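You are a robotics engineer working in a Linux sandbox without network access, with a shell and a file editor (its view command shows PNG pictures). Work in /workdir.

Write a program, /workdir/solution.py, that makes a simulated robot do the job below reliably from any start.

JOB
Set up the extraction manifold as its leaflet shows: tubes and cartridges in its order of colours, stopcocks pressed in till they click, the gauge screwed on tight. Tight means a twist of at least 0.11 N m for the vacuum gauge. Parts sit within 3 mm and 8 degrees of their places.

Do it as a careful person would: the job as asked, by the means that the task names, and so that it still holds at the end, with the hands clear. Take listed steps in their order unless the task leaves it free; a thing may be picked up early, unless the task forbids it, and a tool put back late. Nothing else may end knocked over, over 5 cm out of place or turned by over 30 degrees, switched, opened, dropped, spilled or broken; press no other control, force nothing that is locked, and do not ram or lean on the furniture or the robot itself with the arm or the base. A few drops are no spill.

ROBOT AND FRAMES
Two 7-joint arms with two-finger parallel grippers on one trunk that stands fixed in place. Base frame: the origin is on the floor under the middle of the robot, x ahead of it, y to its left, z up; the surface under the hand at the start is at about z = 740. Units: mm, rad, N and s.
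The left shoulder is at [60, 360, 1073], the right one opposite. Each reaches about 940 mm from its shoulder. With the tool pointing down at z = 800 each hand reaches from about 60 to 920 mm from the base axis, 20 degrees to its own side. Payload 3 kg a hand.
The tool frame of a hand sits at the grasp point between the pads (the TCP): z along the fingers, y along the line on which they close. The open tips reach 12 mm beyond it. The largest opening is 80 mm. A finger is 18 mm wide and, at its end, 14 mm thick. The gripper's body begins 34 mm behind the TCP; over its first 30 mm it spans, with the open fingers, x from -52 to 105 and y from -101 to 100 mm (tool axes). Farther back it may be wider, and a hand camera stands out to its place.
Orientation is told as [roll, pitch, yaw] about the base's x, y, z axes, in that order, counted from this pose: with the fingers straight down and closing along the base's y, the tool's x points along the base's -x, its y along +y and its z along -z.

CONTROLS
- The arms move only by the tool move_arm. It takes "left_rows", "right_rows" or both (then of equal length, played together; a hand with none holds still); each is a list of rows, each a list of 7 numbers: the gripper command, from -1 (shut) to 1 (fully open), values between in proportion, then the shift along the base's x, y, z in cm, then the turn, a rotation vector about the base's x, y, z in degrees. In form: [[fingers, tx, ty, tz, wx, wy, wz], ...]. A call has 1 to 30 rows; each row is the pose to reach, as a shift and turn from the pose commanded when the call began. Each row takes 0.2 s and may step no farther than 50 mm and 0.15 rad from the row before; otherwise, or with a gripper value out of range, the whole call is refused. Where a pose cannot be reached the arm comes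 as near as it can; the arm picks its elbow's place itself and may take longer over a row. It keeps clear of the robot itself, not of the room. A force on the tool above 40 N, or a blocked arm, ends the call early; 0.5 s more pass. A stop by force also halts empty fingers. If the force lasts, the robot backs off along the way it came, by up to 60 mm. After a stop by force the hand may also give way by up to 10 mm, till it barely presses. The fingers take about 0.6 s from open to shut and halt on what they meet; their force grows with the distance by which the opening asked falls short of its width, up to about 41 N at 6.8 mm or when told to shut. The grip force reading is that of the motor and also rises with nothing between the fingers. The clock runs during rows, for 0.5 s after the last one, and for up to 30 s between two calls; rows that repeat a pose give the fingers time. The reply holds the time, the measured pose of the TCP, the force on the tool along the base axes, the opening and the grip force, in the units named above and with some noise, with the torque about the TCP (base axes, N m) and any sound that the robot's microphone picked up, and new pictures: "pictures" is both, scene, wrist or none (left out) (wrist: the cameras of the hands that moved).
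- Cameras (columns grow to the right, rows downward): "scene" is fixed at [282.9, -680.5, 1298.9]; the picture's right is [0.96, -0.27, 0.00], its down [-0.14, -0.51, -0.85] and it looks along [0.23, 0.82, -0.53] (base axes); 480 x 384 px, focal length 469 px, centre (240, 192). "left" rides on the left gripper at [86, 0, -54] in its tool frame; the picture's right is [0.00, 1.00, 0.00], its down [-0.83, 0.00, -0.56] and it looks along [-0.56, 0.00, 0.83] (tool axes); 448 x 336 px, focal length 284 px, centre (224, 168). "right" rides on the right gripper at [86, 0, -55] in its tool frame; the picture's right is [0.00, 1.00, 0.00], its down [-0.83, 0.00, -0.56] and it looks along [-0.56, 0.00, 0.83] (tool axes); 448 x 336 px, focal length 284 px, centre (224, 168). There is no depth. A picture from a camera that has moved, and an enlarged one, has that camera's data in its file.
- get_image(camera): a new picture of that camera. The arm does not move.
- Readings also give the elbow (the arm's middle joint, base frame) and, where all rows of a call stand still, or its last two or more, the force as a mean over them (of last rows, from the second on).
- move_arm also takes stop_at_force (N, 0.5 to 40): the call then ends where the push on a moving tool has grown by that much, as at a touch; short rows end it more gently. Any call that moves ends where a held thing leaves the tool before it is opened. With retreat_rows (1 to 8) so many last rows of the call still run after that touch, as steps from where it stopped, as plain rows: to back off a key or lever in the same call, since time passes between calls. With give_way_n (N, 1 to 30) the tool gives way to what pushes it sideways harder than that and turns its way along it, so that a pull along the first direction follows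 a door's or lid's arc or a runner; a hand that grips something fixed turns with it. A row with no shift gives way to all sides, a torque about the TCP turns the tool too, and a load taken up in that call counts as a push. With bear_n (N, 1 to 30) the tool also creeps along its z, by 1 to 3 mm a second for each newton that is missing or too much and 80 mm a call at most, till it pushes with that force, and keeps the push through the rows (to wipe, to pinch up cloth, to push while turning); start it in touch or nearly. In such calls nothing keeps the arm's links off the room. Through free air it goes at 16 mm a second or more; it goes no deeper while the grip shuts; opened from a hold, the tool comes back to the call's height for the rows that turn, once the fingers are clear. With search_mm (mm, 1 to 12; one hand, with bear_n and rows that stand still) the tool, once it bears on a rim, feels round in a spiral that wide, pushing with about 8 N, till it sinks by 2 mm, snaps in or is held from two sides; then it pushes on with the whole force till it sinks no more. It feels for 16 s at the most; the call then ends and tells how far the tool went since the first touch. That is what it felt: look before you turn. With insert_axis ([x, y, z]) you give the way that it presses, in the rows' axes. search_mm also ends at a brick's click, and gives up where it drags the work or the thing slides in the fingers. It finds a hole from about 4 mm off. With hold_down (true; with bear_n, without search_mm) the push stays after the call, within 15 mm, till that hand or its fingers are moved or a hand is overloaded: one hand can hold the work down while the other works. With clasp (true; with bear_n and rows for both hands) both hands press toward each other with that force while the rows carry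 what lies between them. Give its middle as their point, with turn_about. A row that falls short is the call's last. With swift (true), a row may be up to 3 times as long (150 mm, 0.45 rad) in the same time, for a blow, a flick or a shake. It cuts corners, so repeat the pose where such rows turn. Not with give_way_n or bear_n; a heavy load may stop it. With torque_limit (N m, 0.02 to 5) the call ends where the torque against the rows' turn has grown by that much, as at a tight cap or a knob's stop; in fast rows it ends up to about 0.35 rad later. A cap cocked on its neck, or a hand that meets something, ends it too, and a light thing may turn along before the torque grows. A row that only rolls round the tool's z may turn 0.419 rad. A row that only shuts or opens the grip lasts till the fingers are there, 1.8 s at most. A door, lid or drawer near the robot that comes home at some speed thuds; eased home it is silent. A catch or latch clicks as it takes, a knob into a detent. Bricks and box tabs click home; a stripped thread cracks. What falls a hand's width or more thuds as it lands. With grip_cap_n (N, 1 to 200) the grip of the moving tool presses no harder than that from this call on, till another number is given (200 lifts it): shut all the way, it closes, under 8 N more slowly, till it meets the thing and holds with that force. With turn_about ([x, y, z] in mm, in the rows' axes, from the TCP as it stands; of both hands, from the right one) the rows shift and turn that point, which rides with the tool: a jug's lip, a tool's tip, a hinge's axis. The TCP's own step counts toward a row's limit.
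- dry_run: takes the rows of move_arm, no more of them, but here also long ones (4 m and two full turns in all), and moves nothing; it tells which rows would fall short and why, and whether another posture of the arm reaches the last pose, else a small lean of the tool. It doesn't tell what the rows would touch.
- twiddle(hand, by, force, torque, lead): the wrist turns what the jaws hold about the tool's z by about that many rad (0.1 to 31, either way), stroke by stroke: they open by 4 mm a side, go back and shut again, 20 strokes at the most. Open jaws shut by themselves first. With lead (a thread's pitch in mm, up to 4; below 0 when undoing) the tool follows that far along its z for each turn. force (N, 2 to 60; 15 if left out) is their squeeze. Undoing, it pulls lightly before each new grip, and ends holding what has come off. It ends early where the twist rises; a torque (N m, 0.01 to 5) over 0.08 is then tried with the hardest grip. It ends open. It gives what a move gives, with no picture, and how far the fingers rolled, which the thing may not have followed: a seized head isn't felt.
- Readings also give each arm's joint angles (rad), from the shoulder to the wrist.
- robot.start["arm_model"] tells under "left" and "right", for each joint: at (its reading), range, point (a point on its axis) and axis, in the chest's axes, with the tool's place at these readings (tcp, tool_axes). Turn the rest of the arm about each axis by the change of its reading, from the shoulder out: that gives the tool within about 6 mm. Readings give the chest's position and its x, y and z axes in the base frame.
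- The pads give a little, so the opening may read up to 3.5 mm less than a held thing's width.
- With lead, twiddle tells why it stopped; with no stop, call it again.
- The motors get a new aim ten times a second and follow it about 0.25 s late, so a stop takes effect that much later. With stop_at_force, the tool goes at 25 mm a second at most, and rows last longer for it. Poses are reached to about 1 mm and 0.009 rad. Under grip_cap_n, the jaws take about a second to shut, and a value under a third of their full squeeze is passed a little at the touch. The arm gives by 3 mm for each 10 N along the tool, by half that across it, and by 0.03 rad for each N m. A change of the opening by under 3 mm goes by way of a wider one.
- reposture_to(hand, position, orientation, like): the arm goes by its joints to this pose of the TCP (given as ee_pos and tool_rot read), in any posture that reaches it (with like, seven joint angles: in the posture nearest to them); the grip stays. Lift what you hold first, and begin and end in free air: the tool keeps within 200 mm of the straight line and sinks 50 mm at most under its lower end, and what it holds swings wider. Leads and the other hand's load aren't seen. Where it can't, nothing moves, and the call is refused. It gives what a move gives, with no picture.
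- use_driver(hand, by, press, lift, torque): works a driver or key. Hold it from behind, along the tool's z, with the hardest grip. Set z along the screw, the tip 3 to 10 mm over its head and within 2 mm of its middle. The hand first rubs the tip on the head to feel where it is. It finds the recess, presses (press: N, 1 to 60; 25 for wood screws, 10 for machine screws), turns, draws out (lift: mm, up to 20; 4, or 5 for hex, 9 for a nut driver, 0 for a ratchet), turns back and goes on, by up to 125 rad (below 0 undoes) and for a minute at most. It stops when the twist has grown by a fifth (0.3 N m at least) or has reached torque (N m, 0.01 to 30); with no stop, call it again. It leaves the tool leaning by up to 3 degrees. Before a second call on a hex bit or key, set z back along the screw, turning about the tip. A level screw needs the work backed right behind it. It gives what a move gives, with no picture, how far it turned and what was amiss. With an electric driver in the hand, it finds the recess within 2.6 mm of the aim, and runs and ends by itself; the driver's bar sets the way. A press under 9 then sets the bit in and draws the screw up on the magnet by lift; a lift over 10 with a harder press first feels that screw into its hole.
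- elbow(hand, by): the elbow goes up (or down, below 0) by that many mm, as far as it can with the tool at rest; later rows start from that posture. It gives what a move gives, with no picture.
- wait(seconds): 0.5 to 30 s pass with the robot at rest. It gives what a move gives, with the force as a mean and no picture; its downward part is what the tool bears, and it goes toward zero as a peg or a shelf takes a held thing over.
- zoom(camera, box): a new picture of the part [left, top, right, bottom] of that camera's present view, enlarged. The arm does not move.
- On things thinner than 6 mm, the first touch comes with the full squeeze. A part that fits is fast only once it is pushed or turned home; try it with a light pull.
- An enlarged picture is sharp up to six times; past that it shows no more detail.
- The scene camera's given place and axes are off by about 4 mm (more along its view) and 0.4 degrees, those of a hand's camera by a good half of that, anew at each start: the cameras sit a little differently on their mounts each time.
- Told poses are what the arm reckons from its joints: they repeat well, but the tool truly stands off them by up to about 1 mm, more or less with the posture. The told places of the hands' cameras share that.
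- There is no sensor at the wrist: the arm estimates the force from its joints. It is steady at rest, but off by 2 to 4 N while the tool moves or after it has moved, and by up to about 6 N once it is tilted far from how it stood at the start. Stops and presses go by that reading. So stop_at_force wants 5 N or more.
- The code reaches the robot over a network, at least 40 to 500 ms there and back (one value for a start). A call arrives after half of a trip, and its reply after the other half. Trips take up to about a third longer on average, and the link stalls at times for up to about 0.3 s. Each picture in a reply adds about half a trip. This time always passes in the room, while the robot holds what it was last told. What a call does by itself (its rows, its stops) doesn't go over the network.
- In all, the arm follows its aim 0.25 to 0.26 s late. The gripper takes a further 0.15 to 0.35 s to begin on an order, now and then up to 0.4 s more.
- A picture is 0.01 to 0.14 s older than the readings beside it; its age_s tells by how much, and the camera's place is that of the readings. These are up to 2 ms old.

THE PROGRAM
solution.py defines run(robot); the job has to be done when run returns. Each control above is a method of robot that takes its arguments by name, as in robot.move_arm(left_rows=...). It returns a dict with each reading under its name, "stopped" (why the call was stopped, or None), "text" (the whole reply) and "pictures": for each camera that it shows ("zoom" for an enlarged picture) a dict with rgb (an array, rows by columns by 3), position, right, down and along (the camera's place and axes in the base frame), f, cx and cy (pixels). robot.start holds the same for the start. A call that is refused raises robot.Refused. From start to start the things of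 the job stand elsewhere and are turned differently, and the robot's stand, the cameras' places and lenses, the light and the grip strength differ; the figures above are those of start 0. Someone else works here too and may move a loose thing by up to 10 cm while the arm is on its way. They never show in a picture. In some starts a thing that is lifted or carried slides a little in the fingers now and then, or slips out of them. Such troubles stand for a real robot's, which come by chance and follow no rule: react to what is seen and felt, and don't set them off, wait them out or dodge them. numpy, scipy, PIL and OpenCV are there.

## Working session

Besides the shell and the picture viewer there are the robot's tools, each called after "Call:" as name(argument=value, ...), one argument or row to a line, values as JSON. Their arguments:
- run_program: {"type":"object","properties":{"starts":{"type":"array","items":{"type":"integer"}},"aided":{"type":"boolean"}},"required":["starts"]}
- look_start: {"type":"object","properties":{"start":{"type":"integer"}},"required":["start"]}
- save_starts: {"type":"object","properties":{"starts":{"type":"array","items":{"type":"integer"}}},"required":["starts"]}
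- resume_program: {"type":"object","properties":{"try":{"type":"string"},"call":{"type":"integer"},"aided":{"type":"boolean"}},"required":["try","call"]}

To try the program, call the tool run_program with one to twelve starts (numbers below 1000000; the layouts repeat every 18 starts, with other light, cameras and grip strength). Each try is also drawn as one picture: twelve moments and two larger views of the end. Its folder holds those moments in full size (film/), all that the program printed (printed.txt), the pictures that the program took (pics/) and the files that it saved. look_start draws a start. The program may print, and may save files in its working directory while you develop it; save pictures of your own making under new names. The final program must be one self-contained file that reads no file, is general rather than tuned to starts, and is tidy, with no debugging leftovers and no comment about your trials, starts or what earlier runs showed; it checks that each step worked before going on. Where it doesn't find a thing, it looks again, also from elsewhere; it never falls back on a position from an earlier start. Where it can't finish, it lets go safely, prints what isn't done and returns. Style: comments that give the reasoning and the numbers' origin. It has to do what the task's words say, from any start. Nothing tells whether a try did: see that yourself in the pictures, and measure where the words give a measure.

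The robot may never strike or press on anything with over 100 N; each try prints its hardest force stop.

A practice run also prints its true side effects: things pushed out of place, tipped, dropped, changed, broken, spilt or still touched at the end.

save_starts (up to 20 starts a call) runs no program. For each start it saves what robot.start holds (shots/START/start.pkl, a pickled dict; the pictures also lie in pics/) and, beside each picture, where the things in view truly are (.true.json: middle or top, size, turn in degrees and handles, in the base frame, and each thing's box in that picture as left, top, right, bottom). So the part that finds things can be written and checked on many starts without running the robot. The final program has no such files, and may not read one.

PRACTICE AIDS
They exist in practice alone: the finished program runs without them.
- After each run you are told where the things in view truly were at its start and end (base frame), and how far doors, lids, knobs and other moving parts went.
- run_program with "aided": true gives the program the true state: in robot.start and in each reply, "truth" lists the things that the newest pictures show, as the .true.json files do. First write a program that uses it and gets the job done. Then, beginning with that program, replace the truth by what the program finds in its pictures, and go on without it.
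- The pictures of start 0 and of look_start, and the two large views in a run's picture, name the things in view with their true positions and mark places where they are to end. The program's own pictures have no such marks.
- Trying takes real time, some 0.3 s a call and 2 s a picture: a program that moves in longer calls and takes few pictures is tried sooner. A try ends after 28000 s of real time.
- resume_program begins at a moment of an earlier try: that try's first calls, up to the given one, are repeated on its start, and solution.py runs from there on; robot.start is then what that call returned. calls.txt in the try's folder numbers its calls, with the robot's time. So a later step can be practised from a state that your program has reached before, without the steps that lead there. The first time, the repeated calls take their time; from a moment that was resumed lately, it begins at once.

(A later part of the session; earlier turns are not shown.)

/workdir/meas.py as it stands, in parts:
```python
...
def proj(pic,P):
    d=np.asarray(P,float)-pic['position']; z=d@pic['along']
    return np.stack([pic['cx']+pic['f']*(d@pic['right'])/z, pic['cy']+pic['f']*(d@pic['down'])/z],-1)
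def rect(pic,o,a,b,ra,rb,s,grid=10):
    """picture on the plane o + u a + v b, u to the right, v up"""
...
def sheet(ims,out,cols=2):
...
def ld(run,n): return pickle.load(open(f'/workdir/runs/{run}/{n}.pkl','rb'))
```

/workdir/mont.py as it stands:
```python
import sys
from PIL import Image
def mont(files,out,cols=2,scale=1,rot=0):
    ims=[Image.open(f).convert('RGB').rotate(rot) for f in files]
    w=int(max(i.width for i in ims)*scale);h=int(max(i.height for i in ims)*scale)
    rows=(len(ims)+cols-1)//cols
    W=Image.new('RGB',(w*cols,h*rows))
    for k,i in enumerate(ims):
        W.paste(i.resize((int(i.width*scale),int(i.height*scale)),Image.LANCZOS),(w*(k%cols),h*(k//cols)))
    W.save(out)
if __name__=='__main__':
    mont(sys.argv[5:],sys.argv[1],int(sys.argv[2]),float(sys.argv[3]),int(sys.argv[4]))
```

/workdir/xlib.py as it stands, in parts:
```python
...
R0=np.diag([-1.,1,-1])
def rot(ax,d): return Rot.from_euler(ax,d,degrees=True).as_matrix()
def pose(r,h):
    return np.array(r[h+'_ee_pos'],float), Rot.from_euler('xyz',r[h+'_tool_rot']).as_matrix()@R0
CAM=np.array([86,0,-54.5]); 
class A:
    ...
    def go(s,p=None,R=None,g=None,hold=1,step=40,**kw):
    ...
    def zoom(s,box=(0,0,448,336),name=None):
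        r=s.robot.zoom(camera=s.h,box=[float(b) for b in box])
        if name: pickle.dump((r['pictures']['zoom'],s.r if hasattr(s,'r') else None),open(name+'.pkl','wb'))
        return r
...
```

Call:
run_program(
  starts=[1],
  aided=true,
)

```text
start 1: the program ran to its end; ended at 127 s after 102 calls; force stops 0; side effects: none; picture: runs/007_start1/film.png
truly, at the start (base frame, mm): tube carrier middle [444.0, 354.0, 802.0], turned -131.0 degrees; manifold lid middle [585.0, 338.0, 767.0], turned -90.0 degrees; collection tube middle [610.0, -174.0, 796.0], turned -90.0 degrees; extraction cartridge middle [447.0, 200.0, 755.0], turned -80.0 degrees; collection tube middle [610.0, -90.0, 796.0], turned -90.0 degrees; extraction cartridge middle [470.0, -81.0, 755.0], turned 0.0 degrees; collection tube middle [610.0, -216.0, 796.0], turned -90.0 degrees; extraction cartridge middle [382.0, -171.0, 755.0], turned -155.0 degrees; collection tube middle [610.0, -132.0, 796.0], turned -90.0 degrees; extraction cartridge middle [499.0, -244.0, 757.0], turned 58.0 degrees; stopcock middle [330.0, 78.0, 746.0], turned -37.0 degrees; stopcock middle [705.0, -148.0, 746.0], turned -133.0 degrees; stopcock middle [332.0, -143.0, 746.0], turned -134.0 degrees; stopcock middle [415.0, 118.0, 752.0], turned 41.0 degrees; vacuum gauge middle [462.0, 26.0, 762.0], turned 132.0 degrees; manifold tank middle [550.0, 79.0, 812.0], turned -90.0 degrees
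truly, at the end (base frame, mm): tube carrier middle [444.0, 354.0, 802.0], turned -131.0 degrees; manifold lid middle [585.0, 338.0, 767.0], turned -90.0 degrees; collection tube middle [610.0, -174.0, 796.0], turned -90.0 degrees; extraction cartridge middle [447.0, 200.0, 755.0], turned -80.0 degrees; collection tube middle [610.0, -90.0, 796.0], turned -90.0 degrees; extraction cartridge middle [470.0, -81.0, 755.0], turned 0.0 degrees; collection tube middle [610.0, -216.0, 796.0], turned -90.0 degrees; extraction cartridge middle [382.0, -171.0, 755.0], turned -155.0 degrees; collection tube middle [610.0, -132.0, 796.0], turned -90.0 degrees; extraction cartridge middle [499.0, -244.0, 757.0], turned 58.0 degrees; stopcock middle [330.0, 78.0, 746.0], turned -37.0 degrees; stopcock middle [705.0, -148.0, 746.0], turned -133.0 degrees; stopcock middle [332.0, -143.0, 746.0], turned -134.0 degrees; vacuum gauge middle [462.0, 26.0, 762.0], turned 132.0 degrees; extraction manifold leaflet middle [801.0, 154.0, 873.0], turned -95.0 degrees
```

```bash
cd /workdir; cat runs/007_start1/printed.txt; python3 -c "
from meas import *
r='007_start1'
sheet([ld(r,n)[0]['rgb'] for n in 'leaf_front leaf_front2 leaf_left leaf_left2 leaf_right leaf_right2 right_fa right_f1 right_f2'.split()],'tmp/b.png',3)
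for n in ['leaf_front','leaf_right']: print([t for t in ld(r,n)[1]['truth'] if 'leaf' in t['name']])
"; grep -h -o '"name": "extraction manifold leaflet"[^}]*' shots/*/pics/*.true.json | head
```

```text
[]
[{'name': 'extraction manifold leaflet', 'centre': [801.0, 154.0, 873.0], 'size': [420.0, 193.0, 265.0], 'yaw': -95.0, 'tilt': 0, 'foot_top_z': [740.0, 1005.0]}]
"name": "extraction manifold leaflet", "centre": [806.0, 176.0, 873.0], "size": [420.0, 193.0, 265.0], "yaw": -92.0, "tilt": 0, "foot_top_z": [740.0, 1005.0], "box": [0, 83, 349, 300]
"name": "extraction manifold leaflet", "centre": [806.0, 176.0, 873.0], "size": [420.0, 193.0, 265.0], "yaw": -92.0, "tilt": 0, "foot_top_z": [740.0, 1005.0], "box": [353, 180, 448, 308]
"name": "extraction manifold leaflet", "centre": [806.0, 176.0, 873.0], "size": [420.0, 193.0, 265.0], "yaw": -92.0, "tilt": 0, "foot_top_z": [740.0, 1005.0], "box": [31, 119, 191, 304]
"name": "extraction manifold leaflet", "centre": [761.0, 23.0, 873.0], "size": [420.0, 193.0, 265.0], "yaw": -91.0, "tilt": 0, "foot_top_z": [740.0, 1005.0], "box": [0, 86, 269, 336]
"name": "extraction manifold leaflet", "centre": [761.0, 23.0, 873.0], "size": [420.0, 193.0, 265.0], "yaw": -91.0, "tilt": 0, "foot_top_z": [740.0, 1005.0], "box": [257, 146, 448, 336]
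"name": "extraction manifold leaflet", "centre": [761.0, 23.0, 873.0], "size": [420.0, 193.0, 265.0], "yaw": -91.0, "tilt": 0, "foot_top_z": [740.0, 1005.0], "box": [210, 0, 398, 163]
```

View /workdir/tmp/b.png

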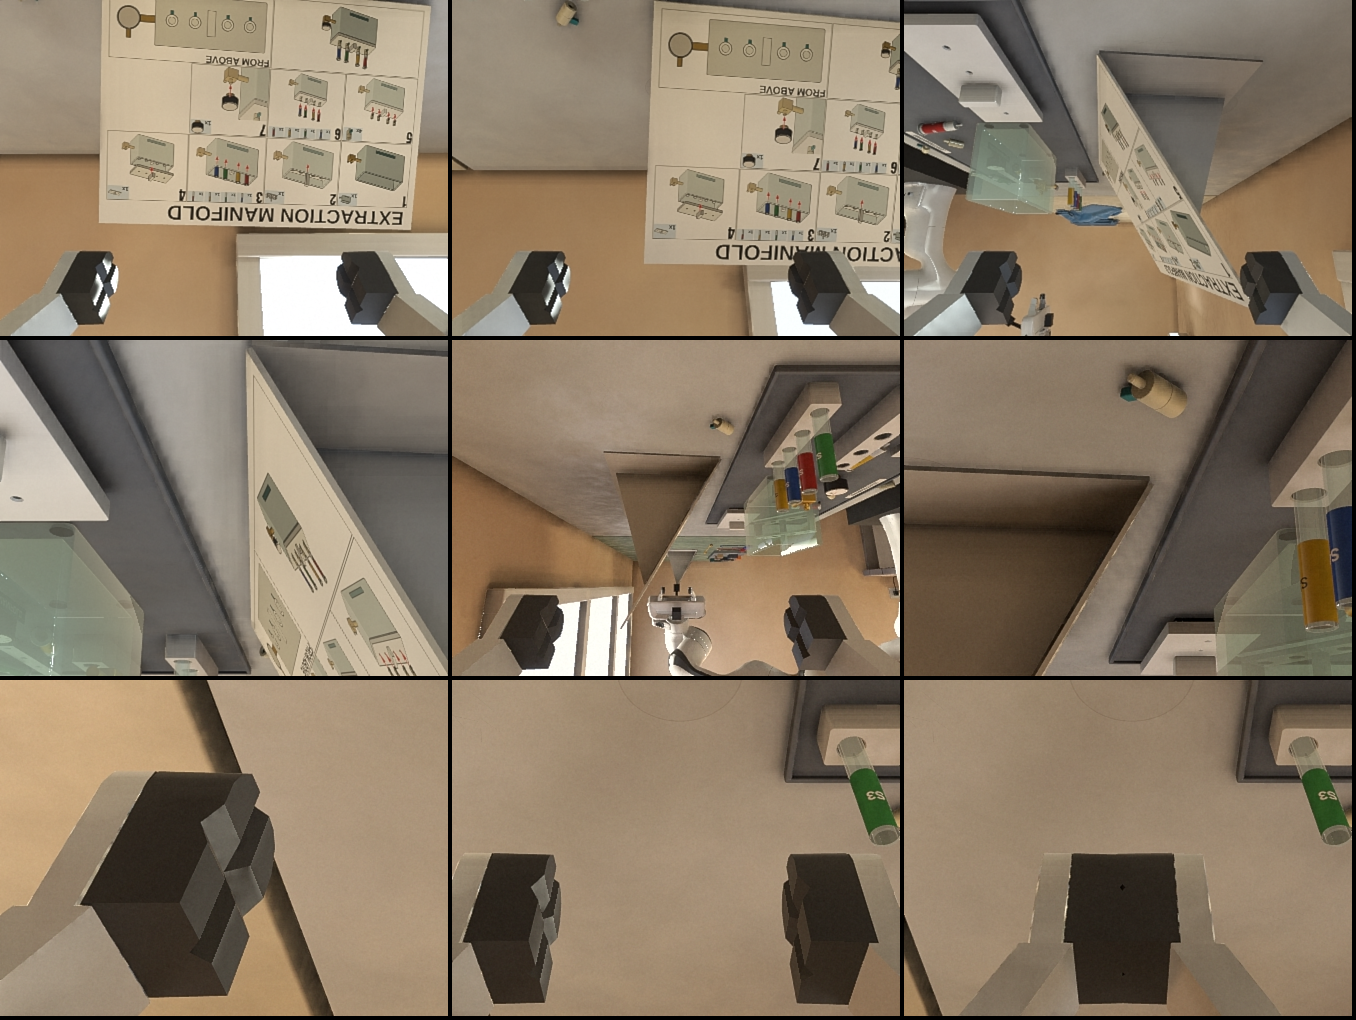

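```bash
cd /workdir; cat > tmp/ba.py <<'EOF'
import sys; sys.path.insert(0,'/workdir')
from meas import *
import glob
from scipy.optimize import least_squares
from scipy.ndimage import map_coordinates
N=np.array([[0,1,0],[-.8268,0,-.5625],[-.5625,0,.8268]]).T
def rim(c):
    g=cv2.GaussianBlur(c['rgb'].astype(np.float32).mean(2),(0,0),1)
    m=(g>0.5*(np.percentile(g,97)+np.percentile(g,3))).astype(np.uint8)
    n,l,st,ce=cv2.connectedComponentsWithStats(m)
    k=min([i for i in range(1,n) if st[i,4]>3000],key=lambda i:np.linalg.norm(ce[i]-(proj(c,[462,26,778]))))
    ct=max(cv2.findContours((l==k).astype(np.uint8),0,1)[0],key=len)
    (x,y),(a,b),an=cv2.fitEllipse(cv2.convexHull(ct))
    t=np.linspace(0,2*np.pi,72,endpoint=False); an=np.radians(an); Q=np.array([[np.cos(an),-np.sin(an)],[np.sin(an),np.cos(an)]])
    P=np.c_[a/2*np.cos(t),b/2*np.sin(t)]@Q.T+[x,y]; n=np.c_[b*np.cos(t),a*np.sin(t)]@Q.T; n/=np.linalg.norm(n,axis=1)[:,None]
    s=np.arange(-4,4.01,.25); S=P[:,None]+s[None,:,None]*n[:,None]
    v=map_coordinates(g,[S[...,1],S[...,0]],order=3); d=-np.gradient(v,axis=1); w=np.maximum(d-0.5*d.max(1,keepdims=True),0)
    return P+((w*s).sum(1)/w.sum(1))[:,None]*n+.5
for h in ['right','left']:
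    D=[pickle.load(open(f,'rb')) for f in sorted(glob.glob(f'runs/007_start1/{h}_g*.pkl'))]
    E=[rim(c) for c,s in D]
    for mode in ['cam','tcp']:
        def cams(x):
            for c,s in D:
                if mode=='cam': C=np.array([c['right'],c['down'],c['along']]).T; o=c['position']; R=C@N.T
                else: p,R=pose(s,h); o=p+R@CAM; C=R@N
                yield o+R@x[4:7], R@Rot.from_rotvec(np.radians(x[7:10])).as_matrix()@N, c
        def res(x,per=False):
            out=[]
            for (o,C,c),e in zip(cams(x),E):
                d=np.c_[(e-[c['cx'],c['cy']])/c['f'],np.ones(len(e))]@C.T
                P=o+d*((x[2]-o[2])/d[:,2])[:,None]
                if per:
                    f=least_squares(lambda q:np.linalg.norm(P[:,:2]-q[:2],axis=1)-q[2],[x[0],x[1],x[3]],loss='soft_l1',f_scale=.05).x
                    out.append(f-[x[0],x[1],x[3]])
                else: out.append(np.linalg.norm(P[:,:2]-x[:2],axis=1)-x[3])
            return np.array(out) if per else np.concatenate(out)
        f=least_squares(res,[462,26,778,17.5,0,0,0,0,0,0],loss='soft_l1',f_scale=.3)
        print(h,mode,f.x.round(2),'rms',np.sqrt(np.mean(f.fun**2)).round(3)); print(res(f.x,True).round(2).T)
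EOF
python3 tmp/ba.py
```

```text
right cam [ 4.6197e+02  2.5680e+01  7.7821e+02  1.7470e+01 -5.3000e-01  1.6700e+00
  4.6400e+00  2.0000e-01 -4.4000e-01  2.0000e-01] rms 0.341
[[-0.26 -0.2   0.41  0.19  0.01  0.2  -0.12 -0.05 -0.44  0.3   0.16 -0.29
   0.1   0.11 -0.23  0.02]
 [ 0.25  0.34 -0.95  0.02  0.32 -0.5   0.03  0.67 -0.86  0.04  0.15 -0.18
   0.08 -0.03  0.09 -0.39]
 [ 0.   -0.03  0.08 -0.01  0.01  0.04 -0.04 -0.   -0.08 -0.01  0.01  0.
   0.01  0.    0.01 -0.01]]
right tcp [ 4.6154e+02  2.5160e+01  7.7803e+02  1.7570e+01 -6.8000e-01  1.3800e+00
  2.8500e+00  1.4000e-01 -2.9000e-01  2.6000e-01] rms 0.33
[[ 0.03 -0.13  0.38 -0.02  0.04  0.09  0.22 -0.09 -0.08 -0.13 -0.16 -0.39
   0.05  0.18 -0.05  0.24]
 [ 0.17  0.34 -0.94 -0.09  0.26 -1.03 -0.22  0.52 -0.3   0.05  0.31 -0.26
   0.13  0.1   0.21 -0.37]
 [ 0.01 -0.01  0.07 -0.03  0.01  0.03 -0.01 -0.01 -0.03 -0.01  0.01 -0.01
   0.    0.01  0.01 -0.01]]
left cam [ 4.6141e+02  2.6520e+01  7.7705e+02  1.7480e+01 -1.5000e+00 -9.4000e-01
  2.2700e+00  3.0000e-02  1.3000e-01  7.0000e-02] rms 0.114
[[ 0.02  0.06  0.03 -0.09  0.02 -0.09  0.03  0.16 -0.22 -0.12  0.15 -0.2
   0.06  0.05 -0.05  0.15]
 [ 0.1   0.07  0.05 -0.13  0.15  0.09 -0.14 -0.06 -0.07 -0.02  0.06 -0.14
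   0.22  0.04 -0.12 -0.14]
 [-0.03  0.   -0.01 -0.01  0.01 -0.01  0.02  0.02  0.01  0.02  0.02  0.02
  -0.01 -0.   -0.   -0.02]]
left tcp [ 4.6175e+02  2.6460e+01  7.7811e+02  1.7560e+01 -1.3600e+00 -4.5000e-01
  1.1200e+00  1.1000e-01  1.4000e-01  1.8000e-01] rms 0.173
[[ 0.03 -0.12  0.03 -0.17 -0.01 -0.05 -0.18  0.27  0.09  0.27  0.43 -0.43
  -0.28  0.11 -0.05  0.03]
 [-0.03 -0.03 -0.09 -0.24  0.    0.19  0.12  0.05 -0.06 -0.04 -0.13  0.03
  -0.18  0.01  0.11  0.24]
 [ 0.01 -0.01 -0.01 -0.02  0.02  0.01 -0.02 -0.01  0.02  0.    0.03  0.02
  -0.   -0.01 -0.03  0.  ]]
```

```bash
cd /workdir; python3 -c "
from meas import *
r='006_start6'
ims=[]
X=np.array([1.,0,0]);Y=np.array([0,1.,0]);Z=np.array([0,0,1.])
def t(n,o,a,b,ra,rb,s,g=10):
    pic,_=ld(r,n); ims.append(rect(pic,o,a,b,ra,rb,s,g))
t('racks_top',[600,-153,776],-Y,X,(-100,110),(-150,100),3.2)
t('racks_end',[600,-234,746],X,Z,(-130,100),(-15,110),3.2)
a=rot('z',9)
t('sc_top',[606,-102,753],a@Y,-a@X,(-22,22),(-15,22),10,2)
a=rot('z',-143)
t('cart_top',[477,204,755],a@Y,-a@X,(-45,45),(-15,15),10,5)
t('valve_side',[600,-30,746],-Y,Z,(-45,30),(35,85),8,5)
t('valve_top',[600,-30,810],-Y,X,(-45,30),(-20,30),8,5)
sheet(ims,'tmp/a.png')
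"
```

```text
(no output)
```

View /workdir/tmp/a.png

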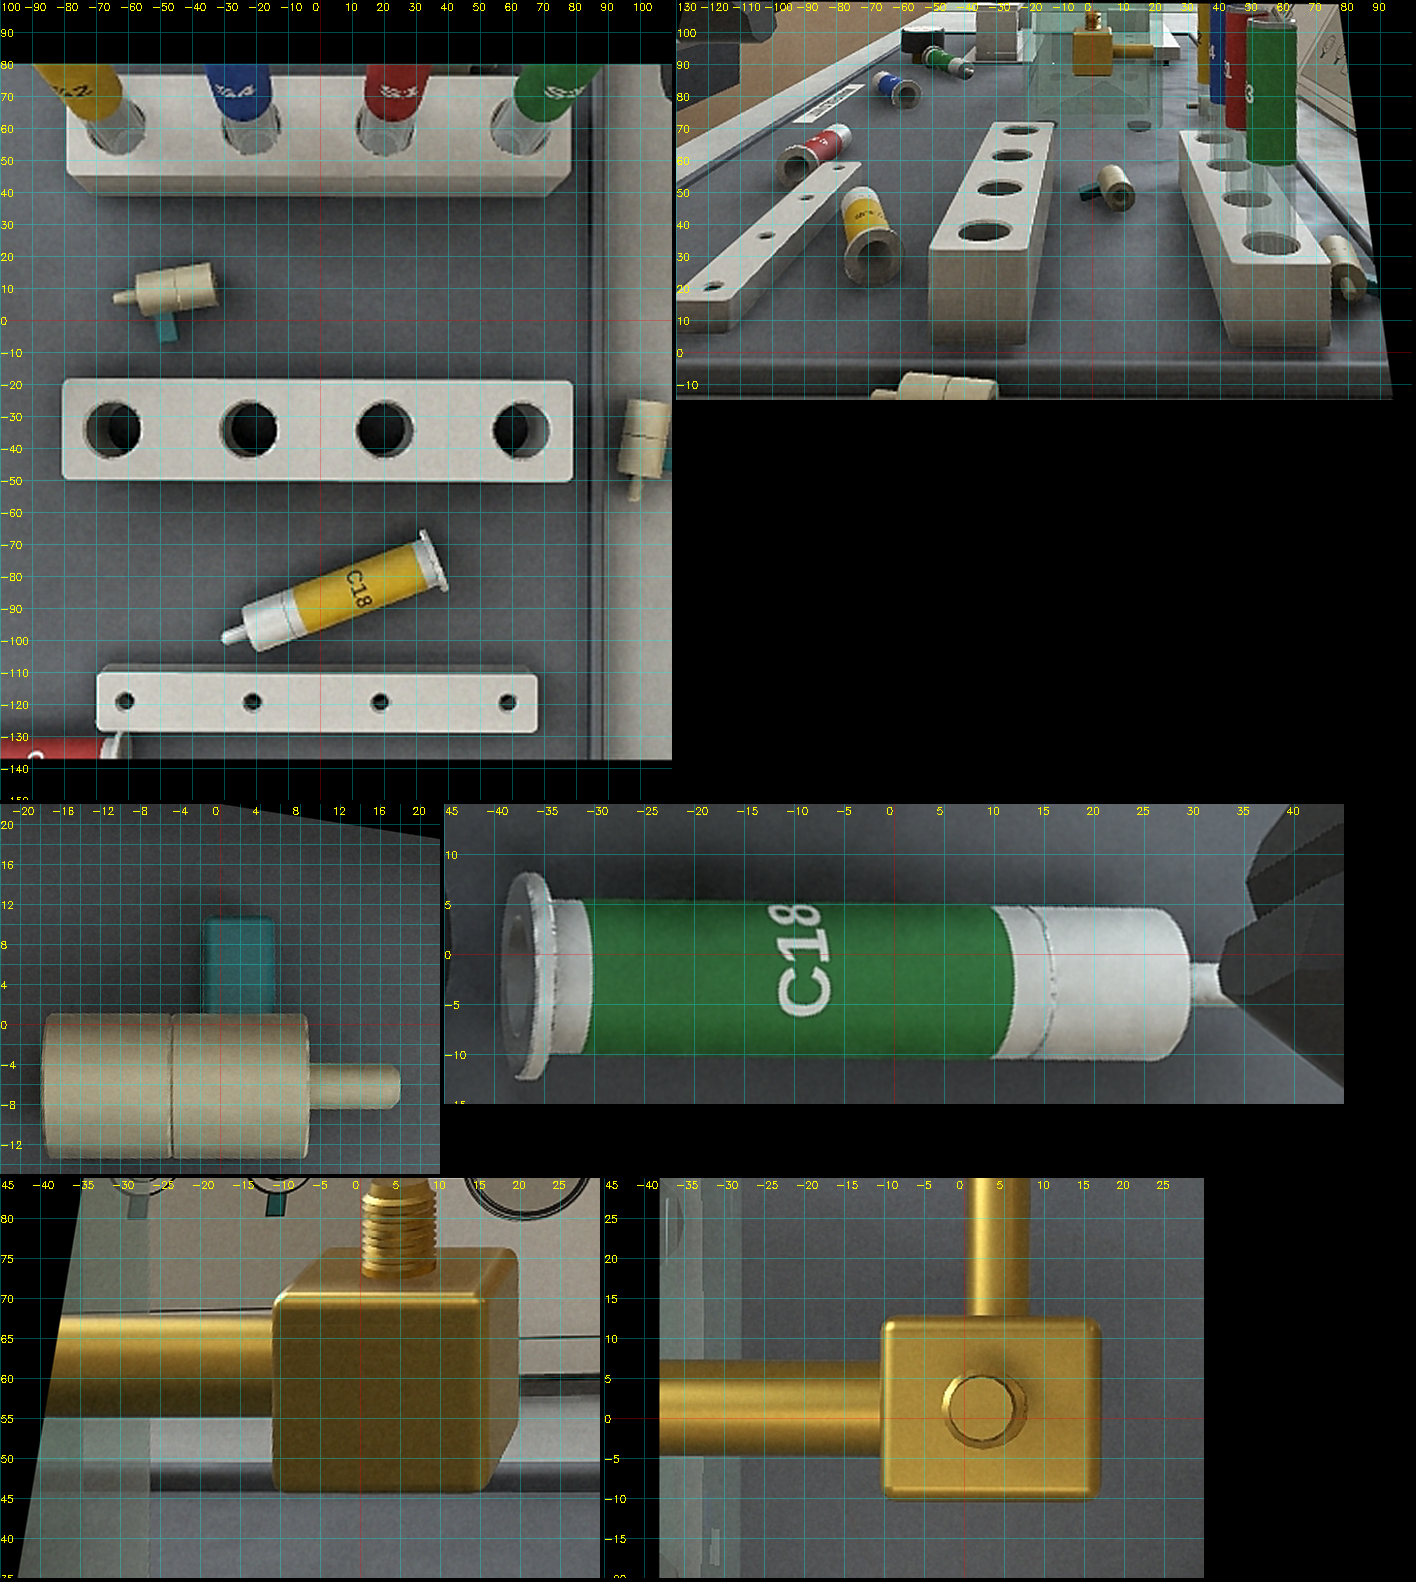

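```bash
cd /workdir
cat > x4.py <<'EOF'
def run(robot):
    L=A(robot,'left');R=A(robot,'right')
    def tr(r):
        r=robot.get_image(camera='scene'); print([(t['name'],t['centre'],t['yaw']) for t in r['truth'] if 'tank' in t['name'] or 'leaf' in t['name'] or 'tray' in t['name']])
    R.go([450,-380,1120],R0)
    L.go([600,301,1000],rot('z',90)@R0,g=-1)
    L.go([600,301,845]); L.go([600,301,805],step=5,stop_at_force=8)
    L.go([600,301,1000])
    L.go([600,248,1000],R0); L.go([600,248,1000],rot('z',-90)@R0)
    L.go([600,248,850]); L.go([600,248,815],step=5,stop_at_force=8)
    L.go([600,248,1000]); L.go([525,108,1000],R0)
    L.go([525,108,865]); tr(0); L.go([560,108,865],step=3,stop_at_force=15); tr(0)
    L.go([525,108,865]); L.go([525,108,1000]); L.go([760,250,950],rot('y',-30)@R0)
    L.go([760,250,900]);L.go([890,250,900],step=6,stop_at_force=8); tr(0)
    L.go([700,250,1000]); L.go([560,200,1100]); L.zoom(name='leaf')
EOF
cat xlib.py x4.py | sed 's/,extra)/,[e for e in extra if "allow" not in e])/' > solution.py
```

```text
(no output)
```

Call:
run_program(
  starts=[6],
  aided=true,
)

```text
start 6: the program ran to its end; ended at 46 s after 24 calls; force stops 1, the hardest at 40 N; side effects: none; picture: runs/008_start6/film.png
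truly, at the start (base frame, mm): tube carrier middle [510.0, 338.0, 802.0], turned -90.0 degrees; manifold lid middle [635.0, 338.0, 767.0], turned -90.0 degrees; collection tube middle [660.0, -174.0, 796.0], turned -90.0 degrees; extraction cartridge middle [454.0, -51.0, 755.0], turned 1.0 degrees; collection tube middle [660.0, -90.0, 796.0], turned -90.0 degrees; extraction cartridge middle [509.0, -157.0, 755.0], turned 21.0 degrees; collection tube middle [660.0, -216.0, 796.0], turned -90.0 degrees; extraction cartridge middle [477.0, 204.0, 755.0], turned -143.0 degrees; collection tube middle [660.0, -132.0, 796.0], turned -90.0 degrees; extraction cartridge middle [450.0, 111.0, 755.0], turned 29.0 degrees; stopcock middle [557.0, -268.0, 746.0], turned 81.0 degrees; stopcock middle [606.0, -102.0, 752.0], turned 9.0 degrees; stopcock middle [681.0, 57.0, 752.0], turned 91.0 degrees; stopcock middle [695.0, -196.0, 752.0], turned 172.0 degrees; vacuum gauge middle [440.0, 260.0, 762.0], turned -9.0 degrees; manifold tank middle [600.0, 79.0, 812.0], turned -90.0 degrees
truly, at the end (base frame, mm): tube carrier middle [510.0, 338.0, 802.0], turned -90.0 degrees; manifold lid middle [635.0, 338.0, 767.0], turned -90.0 degrees; collection tube middle [660.0, -174.0, 796.0], turned -90.0 degrees; extraction cartridge middle [454.0, -51.0, 755.0], turned 1.0 degrees; collection tube middle [660.0, -90.0, 796.0], turned -90.0 degrees; extraction cartridge middle [509.0, -157.0, 755.0], turned 21.0 degrees; collection tube middle [660.0, -216.0, 796.0], turned -90.0 degrees; extraction cartridge middle [477.0, 204.0, 755.0], turned -143.0 degrees; collection tube middle [660.0, -132.0, 796.0], turned -90.0 degrees; extraction cartridge middle [450.0, 111.0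, 755.0], turned 29.0 degrees; stopcock middle [557.0, -268.0, 746.0], turned 81.0 degrees; stopcock middle [606.0, -102.0, 752.0], turned 9.0 degrees; stopcock middle [681.0, 57.0, 752.0], turned 91.0 degrees; vacuum gauge middle [440.0, 260.0, 762.0], turned -9.0 degrees; manifold tank middle [600.0, 79.0, 812.0], turned -90.0 degrees; manifold kit tray middle [555.0, 100.0, 758.0], turned -90.0 degrees
.2 to [600. 248. 815.] err [ 0.3 -0.3 19. ] rot [-0.1  0.1  0.1] F [-0.5, 1.0, 1.6] gap 0.0 25.4 stopped in row 5 (left hand): the force on the tool changed by as much as was asked; the commanded pose now lies on the row's line, as far along as the tool got ["stopped in row 5 (left hand): the force on the tool changed by as much as was asked; the commanded pose now lies on the row's line, as far along as the tool got"]
left t 22.0 to [ 600.  248. 1000.] err [-0.6  0.8  0.1] rot [0.1 0.  0.1] F [-0.7, -1.3, -0.1] gap 0.0 26.5 None []
left t 25.2 to [ 525.  108. 1000.] err [-0.3 -0.1  0. ] rot [0.1 0.1 0.1] F [0.2, 0.3, -0.2] gap 0.0 25.9 None []
left t 26.9 to [525. 108. 865.] err [-0.5  0.   0. ] rot [ 0.1  0.1 -0. ] F [0.3, 0.4, -1.2] gap 0.0 25.5 None []
[('manifold tank', [600.0, 79.0, 812.0], -90.0)]
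left t 29.9 to [560. 108. 865.] err [-10.7   0.1  -0.6] rot [0.2 0.3 0.1] F [-2.0, 0.3, -1.2] gap 7.7 2.1 stopped in row 12 (left hand): the force on the tool passed its limit at 40 N (the readings are from after the stop); the commanded pose is now the measured one ['stops so far: 1, the hardest at 40 N', 'stopped in row 12 (left hand): the force on the tool passed its limit at 40 N (the readings are from after the stop); the commanded pose is now the measured one']
[('manifold tank', [602.0, 79.0, 813.0], -90.0)]
left t 31.1 to [525. 108. 865.] err [1.6 0.5 0.8] rot [-0.1 -0.1  0. ] F [1.0, -1.1, -1.4] gap 0.0 0.0 None ['stops so far: 1, the hardest at 40 N']
left t 32.7 to [ 525.  108. 1000.] err [1.5 0.1 1. ] rot [-0.1 -0.1  0. ] F [0.8, -0.5, -1.6] gap 0.0 0.1 None ['stops so far: 1, the hardest at 40 N']
left t 35.0 to [760. 250. 950.] err [1.6 0.8 1.1] rot [-0.1  0.  -0.2] F [-0.4, 0.5, 0.5] gap 0.0 0.1 None ['stops so far: 1, the hardest at 40 N']
left t 36.2 to [760. 250. 900.] err [1.5 0.  1.1] rot [-0.1 -0.1 -0.3] F [0.8, 0.5, 1.1] gap 0.0 0.0 None ['stops so far: 1, the hardest at 40 N']
left t 42.3 to [890. 250. 900.] err [1.9 0.4 2.2] rot [-0.2 -0.2 -0.4] F [-0.7, -0.1, 3.2] gap 0.0 0.0 None ['stops so far: 1, the hardest at 40 N']
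[('extraction manifold leaflet', [908.0, 167.0, 873.0], -95.0), ('manifold tank', [600.0, 79.0, 812.0], -90.0)]
left t 44.5 to [ 700.  250. 1000.] err [ 1.9 -0.5  0.4] rot [-0.1 -0.2 -0.3] F [1.3, -0.2, 0.1] gap 0.0 0.1 None ['stops so far: 1, the hardest at 40 N']
left t 46.3 to [ 560.  200. 1100.] err [1.3 0.1 0.2] rot [-0.1 -0.1 -0.3] F [0.8, -0.8, -0.1] gap 0.0 0.1 None ['stops so far: 1, the hardest at 40 N']
```

```bash
cd /workdir; cut -c1-330 runs/008_start6/printed.txt | grep -v "None \[\]"
```

```text
left t 8.6 to [600. 301. 805.] err [ 0.1 -0.3 24.9] rot [-0.1  0.1 -0.1] F [0.8, -0.6, -1.4] gap 0.0 25.8 stopped in row 5 (left hand): the force on the tool changed by as much as was asked; the commanded pose now lies on the row's line, as far along as the tool got ["stopped in row 5 (left hand): the force on the tool changed b
left t 20.2 to [600. 248. 815.] err [ 0.3 -0.3 19. ] rot [-0.1  0.1  0.1] F [-0.5, 1.0, 1.6] gap 0.0 25.4 stopped in row 5 (left hand): the force on the tool changed by as much as was asked; the commanded pose now lies on the row's line, as far along as the tool got ["stopped in row 5 (left hand): the force on the tool changed b
[('manifold tank', [600.0, 79.0, 812.0], -90.0)]
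left t 29.9 to [560. 108. 865.] err [-10.7   0.1  -0.6] rot [0.2 0.3 0.1] F [-2.0, 0.3, -1.2] gap 7.7 2.1 stopped in row 12 (left hand): the force on the tool passed its limit at 40 N (the readings are from after the stop); the commanded pose is now the measured one ['stops so far: 1, the hardest at 40 N', 'stopped in row 12 (le
[('manifold tank', [602.0, 79.0, 813.0], -90.0)]
left t 31.1 to [525. 108. 865.] err [1.6 0.5 0.8] rot [-0.1 -0.1  0. ] F [1.0, -1.1, -1.4] gap 0.0 0.0 None ['stops so far: 1, the hardest at 40 N']
left t 32.7 to [ 525.  108. 1000.] err [1.5 0.1 1. ] rot [-0.1 -0.1  0. ] F [0.8, -0.5, -1.6] gap 0.0 0.1 None ['stops so far: 1, the hardest at 40 N']
left t 35.0 to [760. 250. 950.] err [1.6 0.8 1.1] rot [-0.1  0.  -0.2] F [-0.4, 0.5, 0.5] gap 0.0 0.1 None ['stops so far: 1, the hardest at 40 N']
left t 36.2 to [760. 250. 900.] err [1.5 0.  1.1] rot [-0.1 -0.1 -0.3] F [0.8, 0.5, 1.1] gap 0.0 0.0 None ['stops so far: 1, the hardest at 40 N']
left t 42.3 to [890. 250. 900.] err [1.9 0.4 2.2] rot [-0.2 -0.2 -0.4] F [-0.7, -0.1, 3.2] gap 0.0 0.0 None ['stops so far: 1, the hardest at 40 N']
[('extraction manifold leaflet', [908.0, 167.0, 873.0], -95.0), ('manifold tank', [600.0, 79.0, 812.0], -90.0)]
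left t 44.5 to [ 700.  250. 1000.] err [ 1.9 -0.5  0.4] rot [-0.1 -0.2 -0.3] F [1.3, -0.2, 0.1] gap 0.0 0.1 None ['stops so far: 1, the hardest at 40 N']
left t 46.3 to [ 560.  200. 1100.] err [1.3 0.1 0.2] rot [-0.1 -0.1 -0.3] F [0.8, -0.8, -0.1] gap 0.0 0.1 None ['stops so far: 1, the hardest at 40 N']
```

```bash
cd /workdir/runs/008_start6; ls film pics; python3 /workdir/mont.py /workdir/tmp/a.png 2 1.3 0 $(ls pics/*scene.png)
```

```text
film:
00_0s.png
01_5s.png
02_10s.png
03_17s.png
04_22s.png
05_27s.png
06_27s.png
07_30s.png
08_36s.png
09_42s.png
10_42s.png
11_46s.png

pics:
000_left.json
000_left.png
000_right.json
000_right.png
000_scene.json
000_scene.png
017_scene.json
017_scene.png
019_scene.json
019_scene.png
027_scene.json
027_scene.png
030_zoom.json
030_zoom.png
```

View /workdir/tmp/a.png

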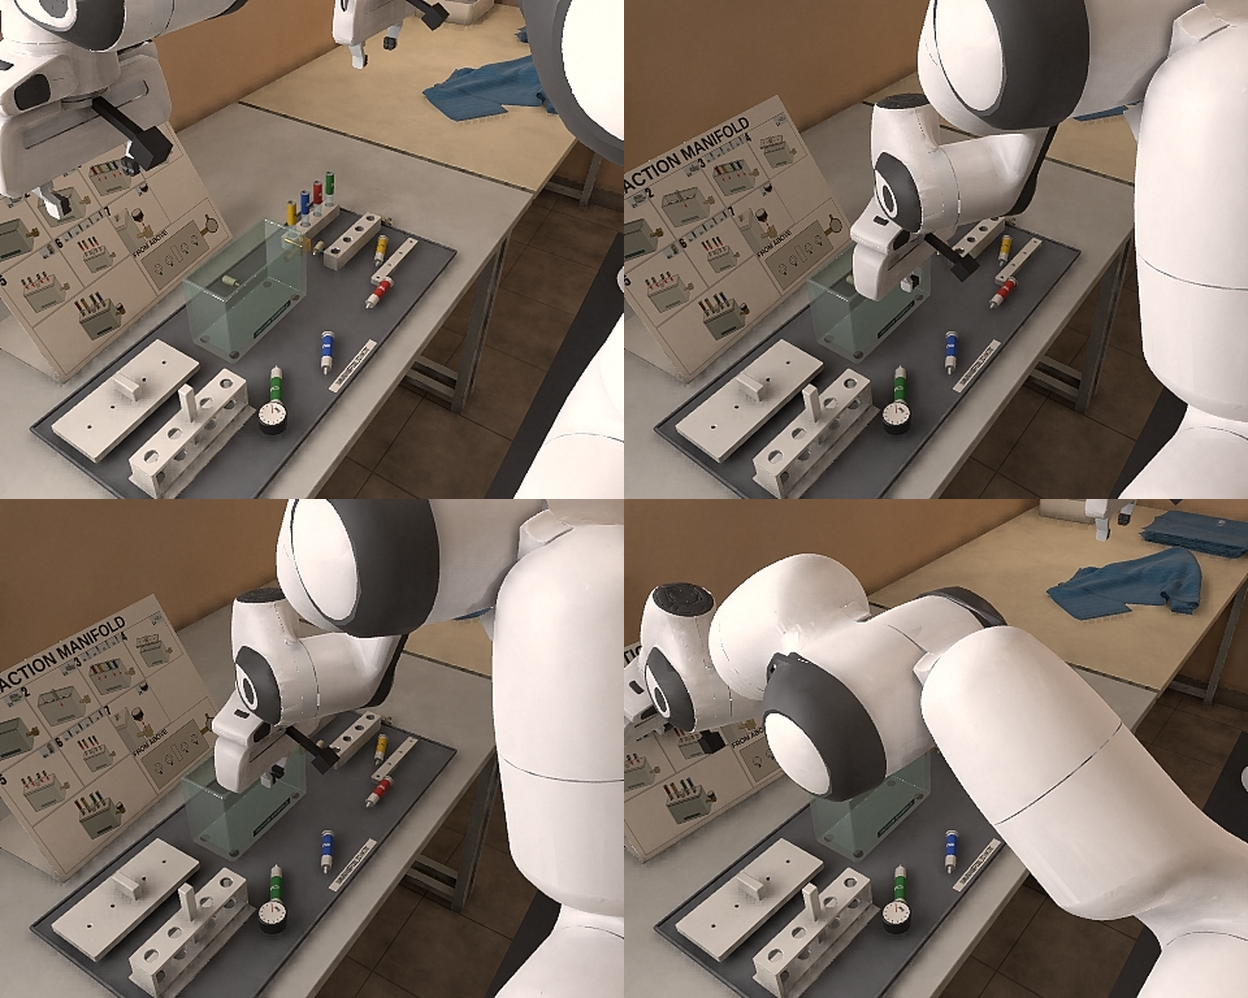

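```bash
cd /workdir; python3 -c "
from meas import *
r='007_start1'
def ray(n,u,v):
    c=ld(r,n)[0]; d=c['right']*(u-c['cx'])/c['f']+c['down']*(v-c['cy'])/c['f']+c['along']; return c['position'],d/np.linalg.norm(d)
def tri(*rs):
    A=sum(np.eye(3)-np.outer(d,d) for o,d in rs); b=sum((np.eye(3)-np.outer(d,d))@o for o,d in rs); return np.linalg.solve(A,b).round(1)
print(tri(ray('leaf_front',99,223),ray('leaf_right',170,288),ray('leaf_front2',193,264)))
print(tri(ray('leaf_front',411,229),ray('leaf_left',344,301)))
print(tri(ray('leaf_front',429,4),ray('leaf_left',193,52)))
a=rot('z',-5); up=a@np.array([np.sin(np.radians(35)),0,np.cos(np.radians(35))])
o=np.array([801,154,742])-a@[96,0,0]
ims=[rect(ld(r,'leaf_front')[0],o,-a[:,1],up,(-230,230),(-20,340),2.4,20)]
sheet(ims,'tmp/a.png')
"
```

```text
[ 834.9  -58.4 1004.7]
[ 869.7  358.1 1001.1]
[724.2 372.1 740.7]
```

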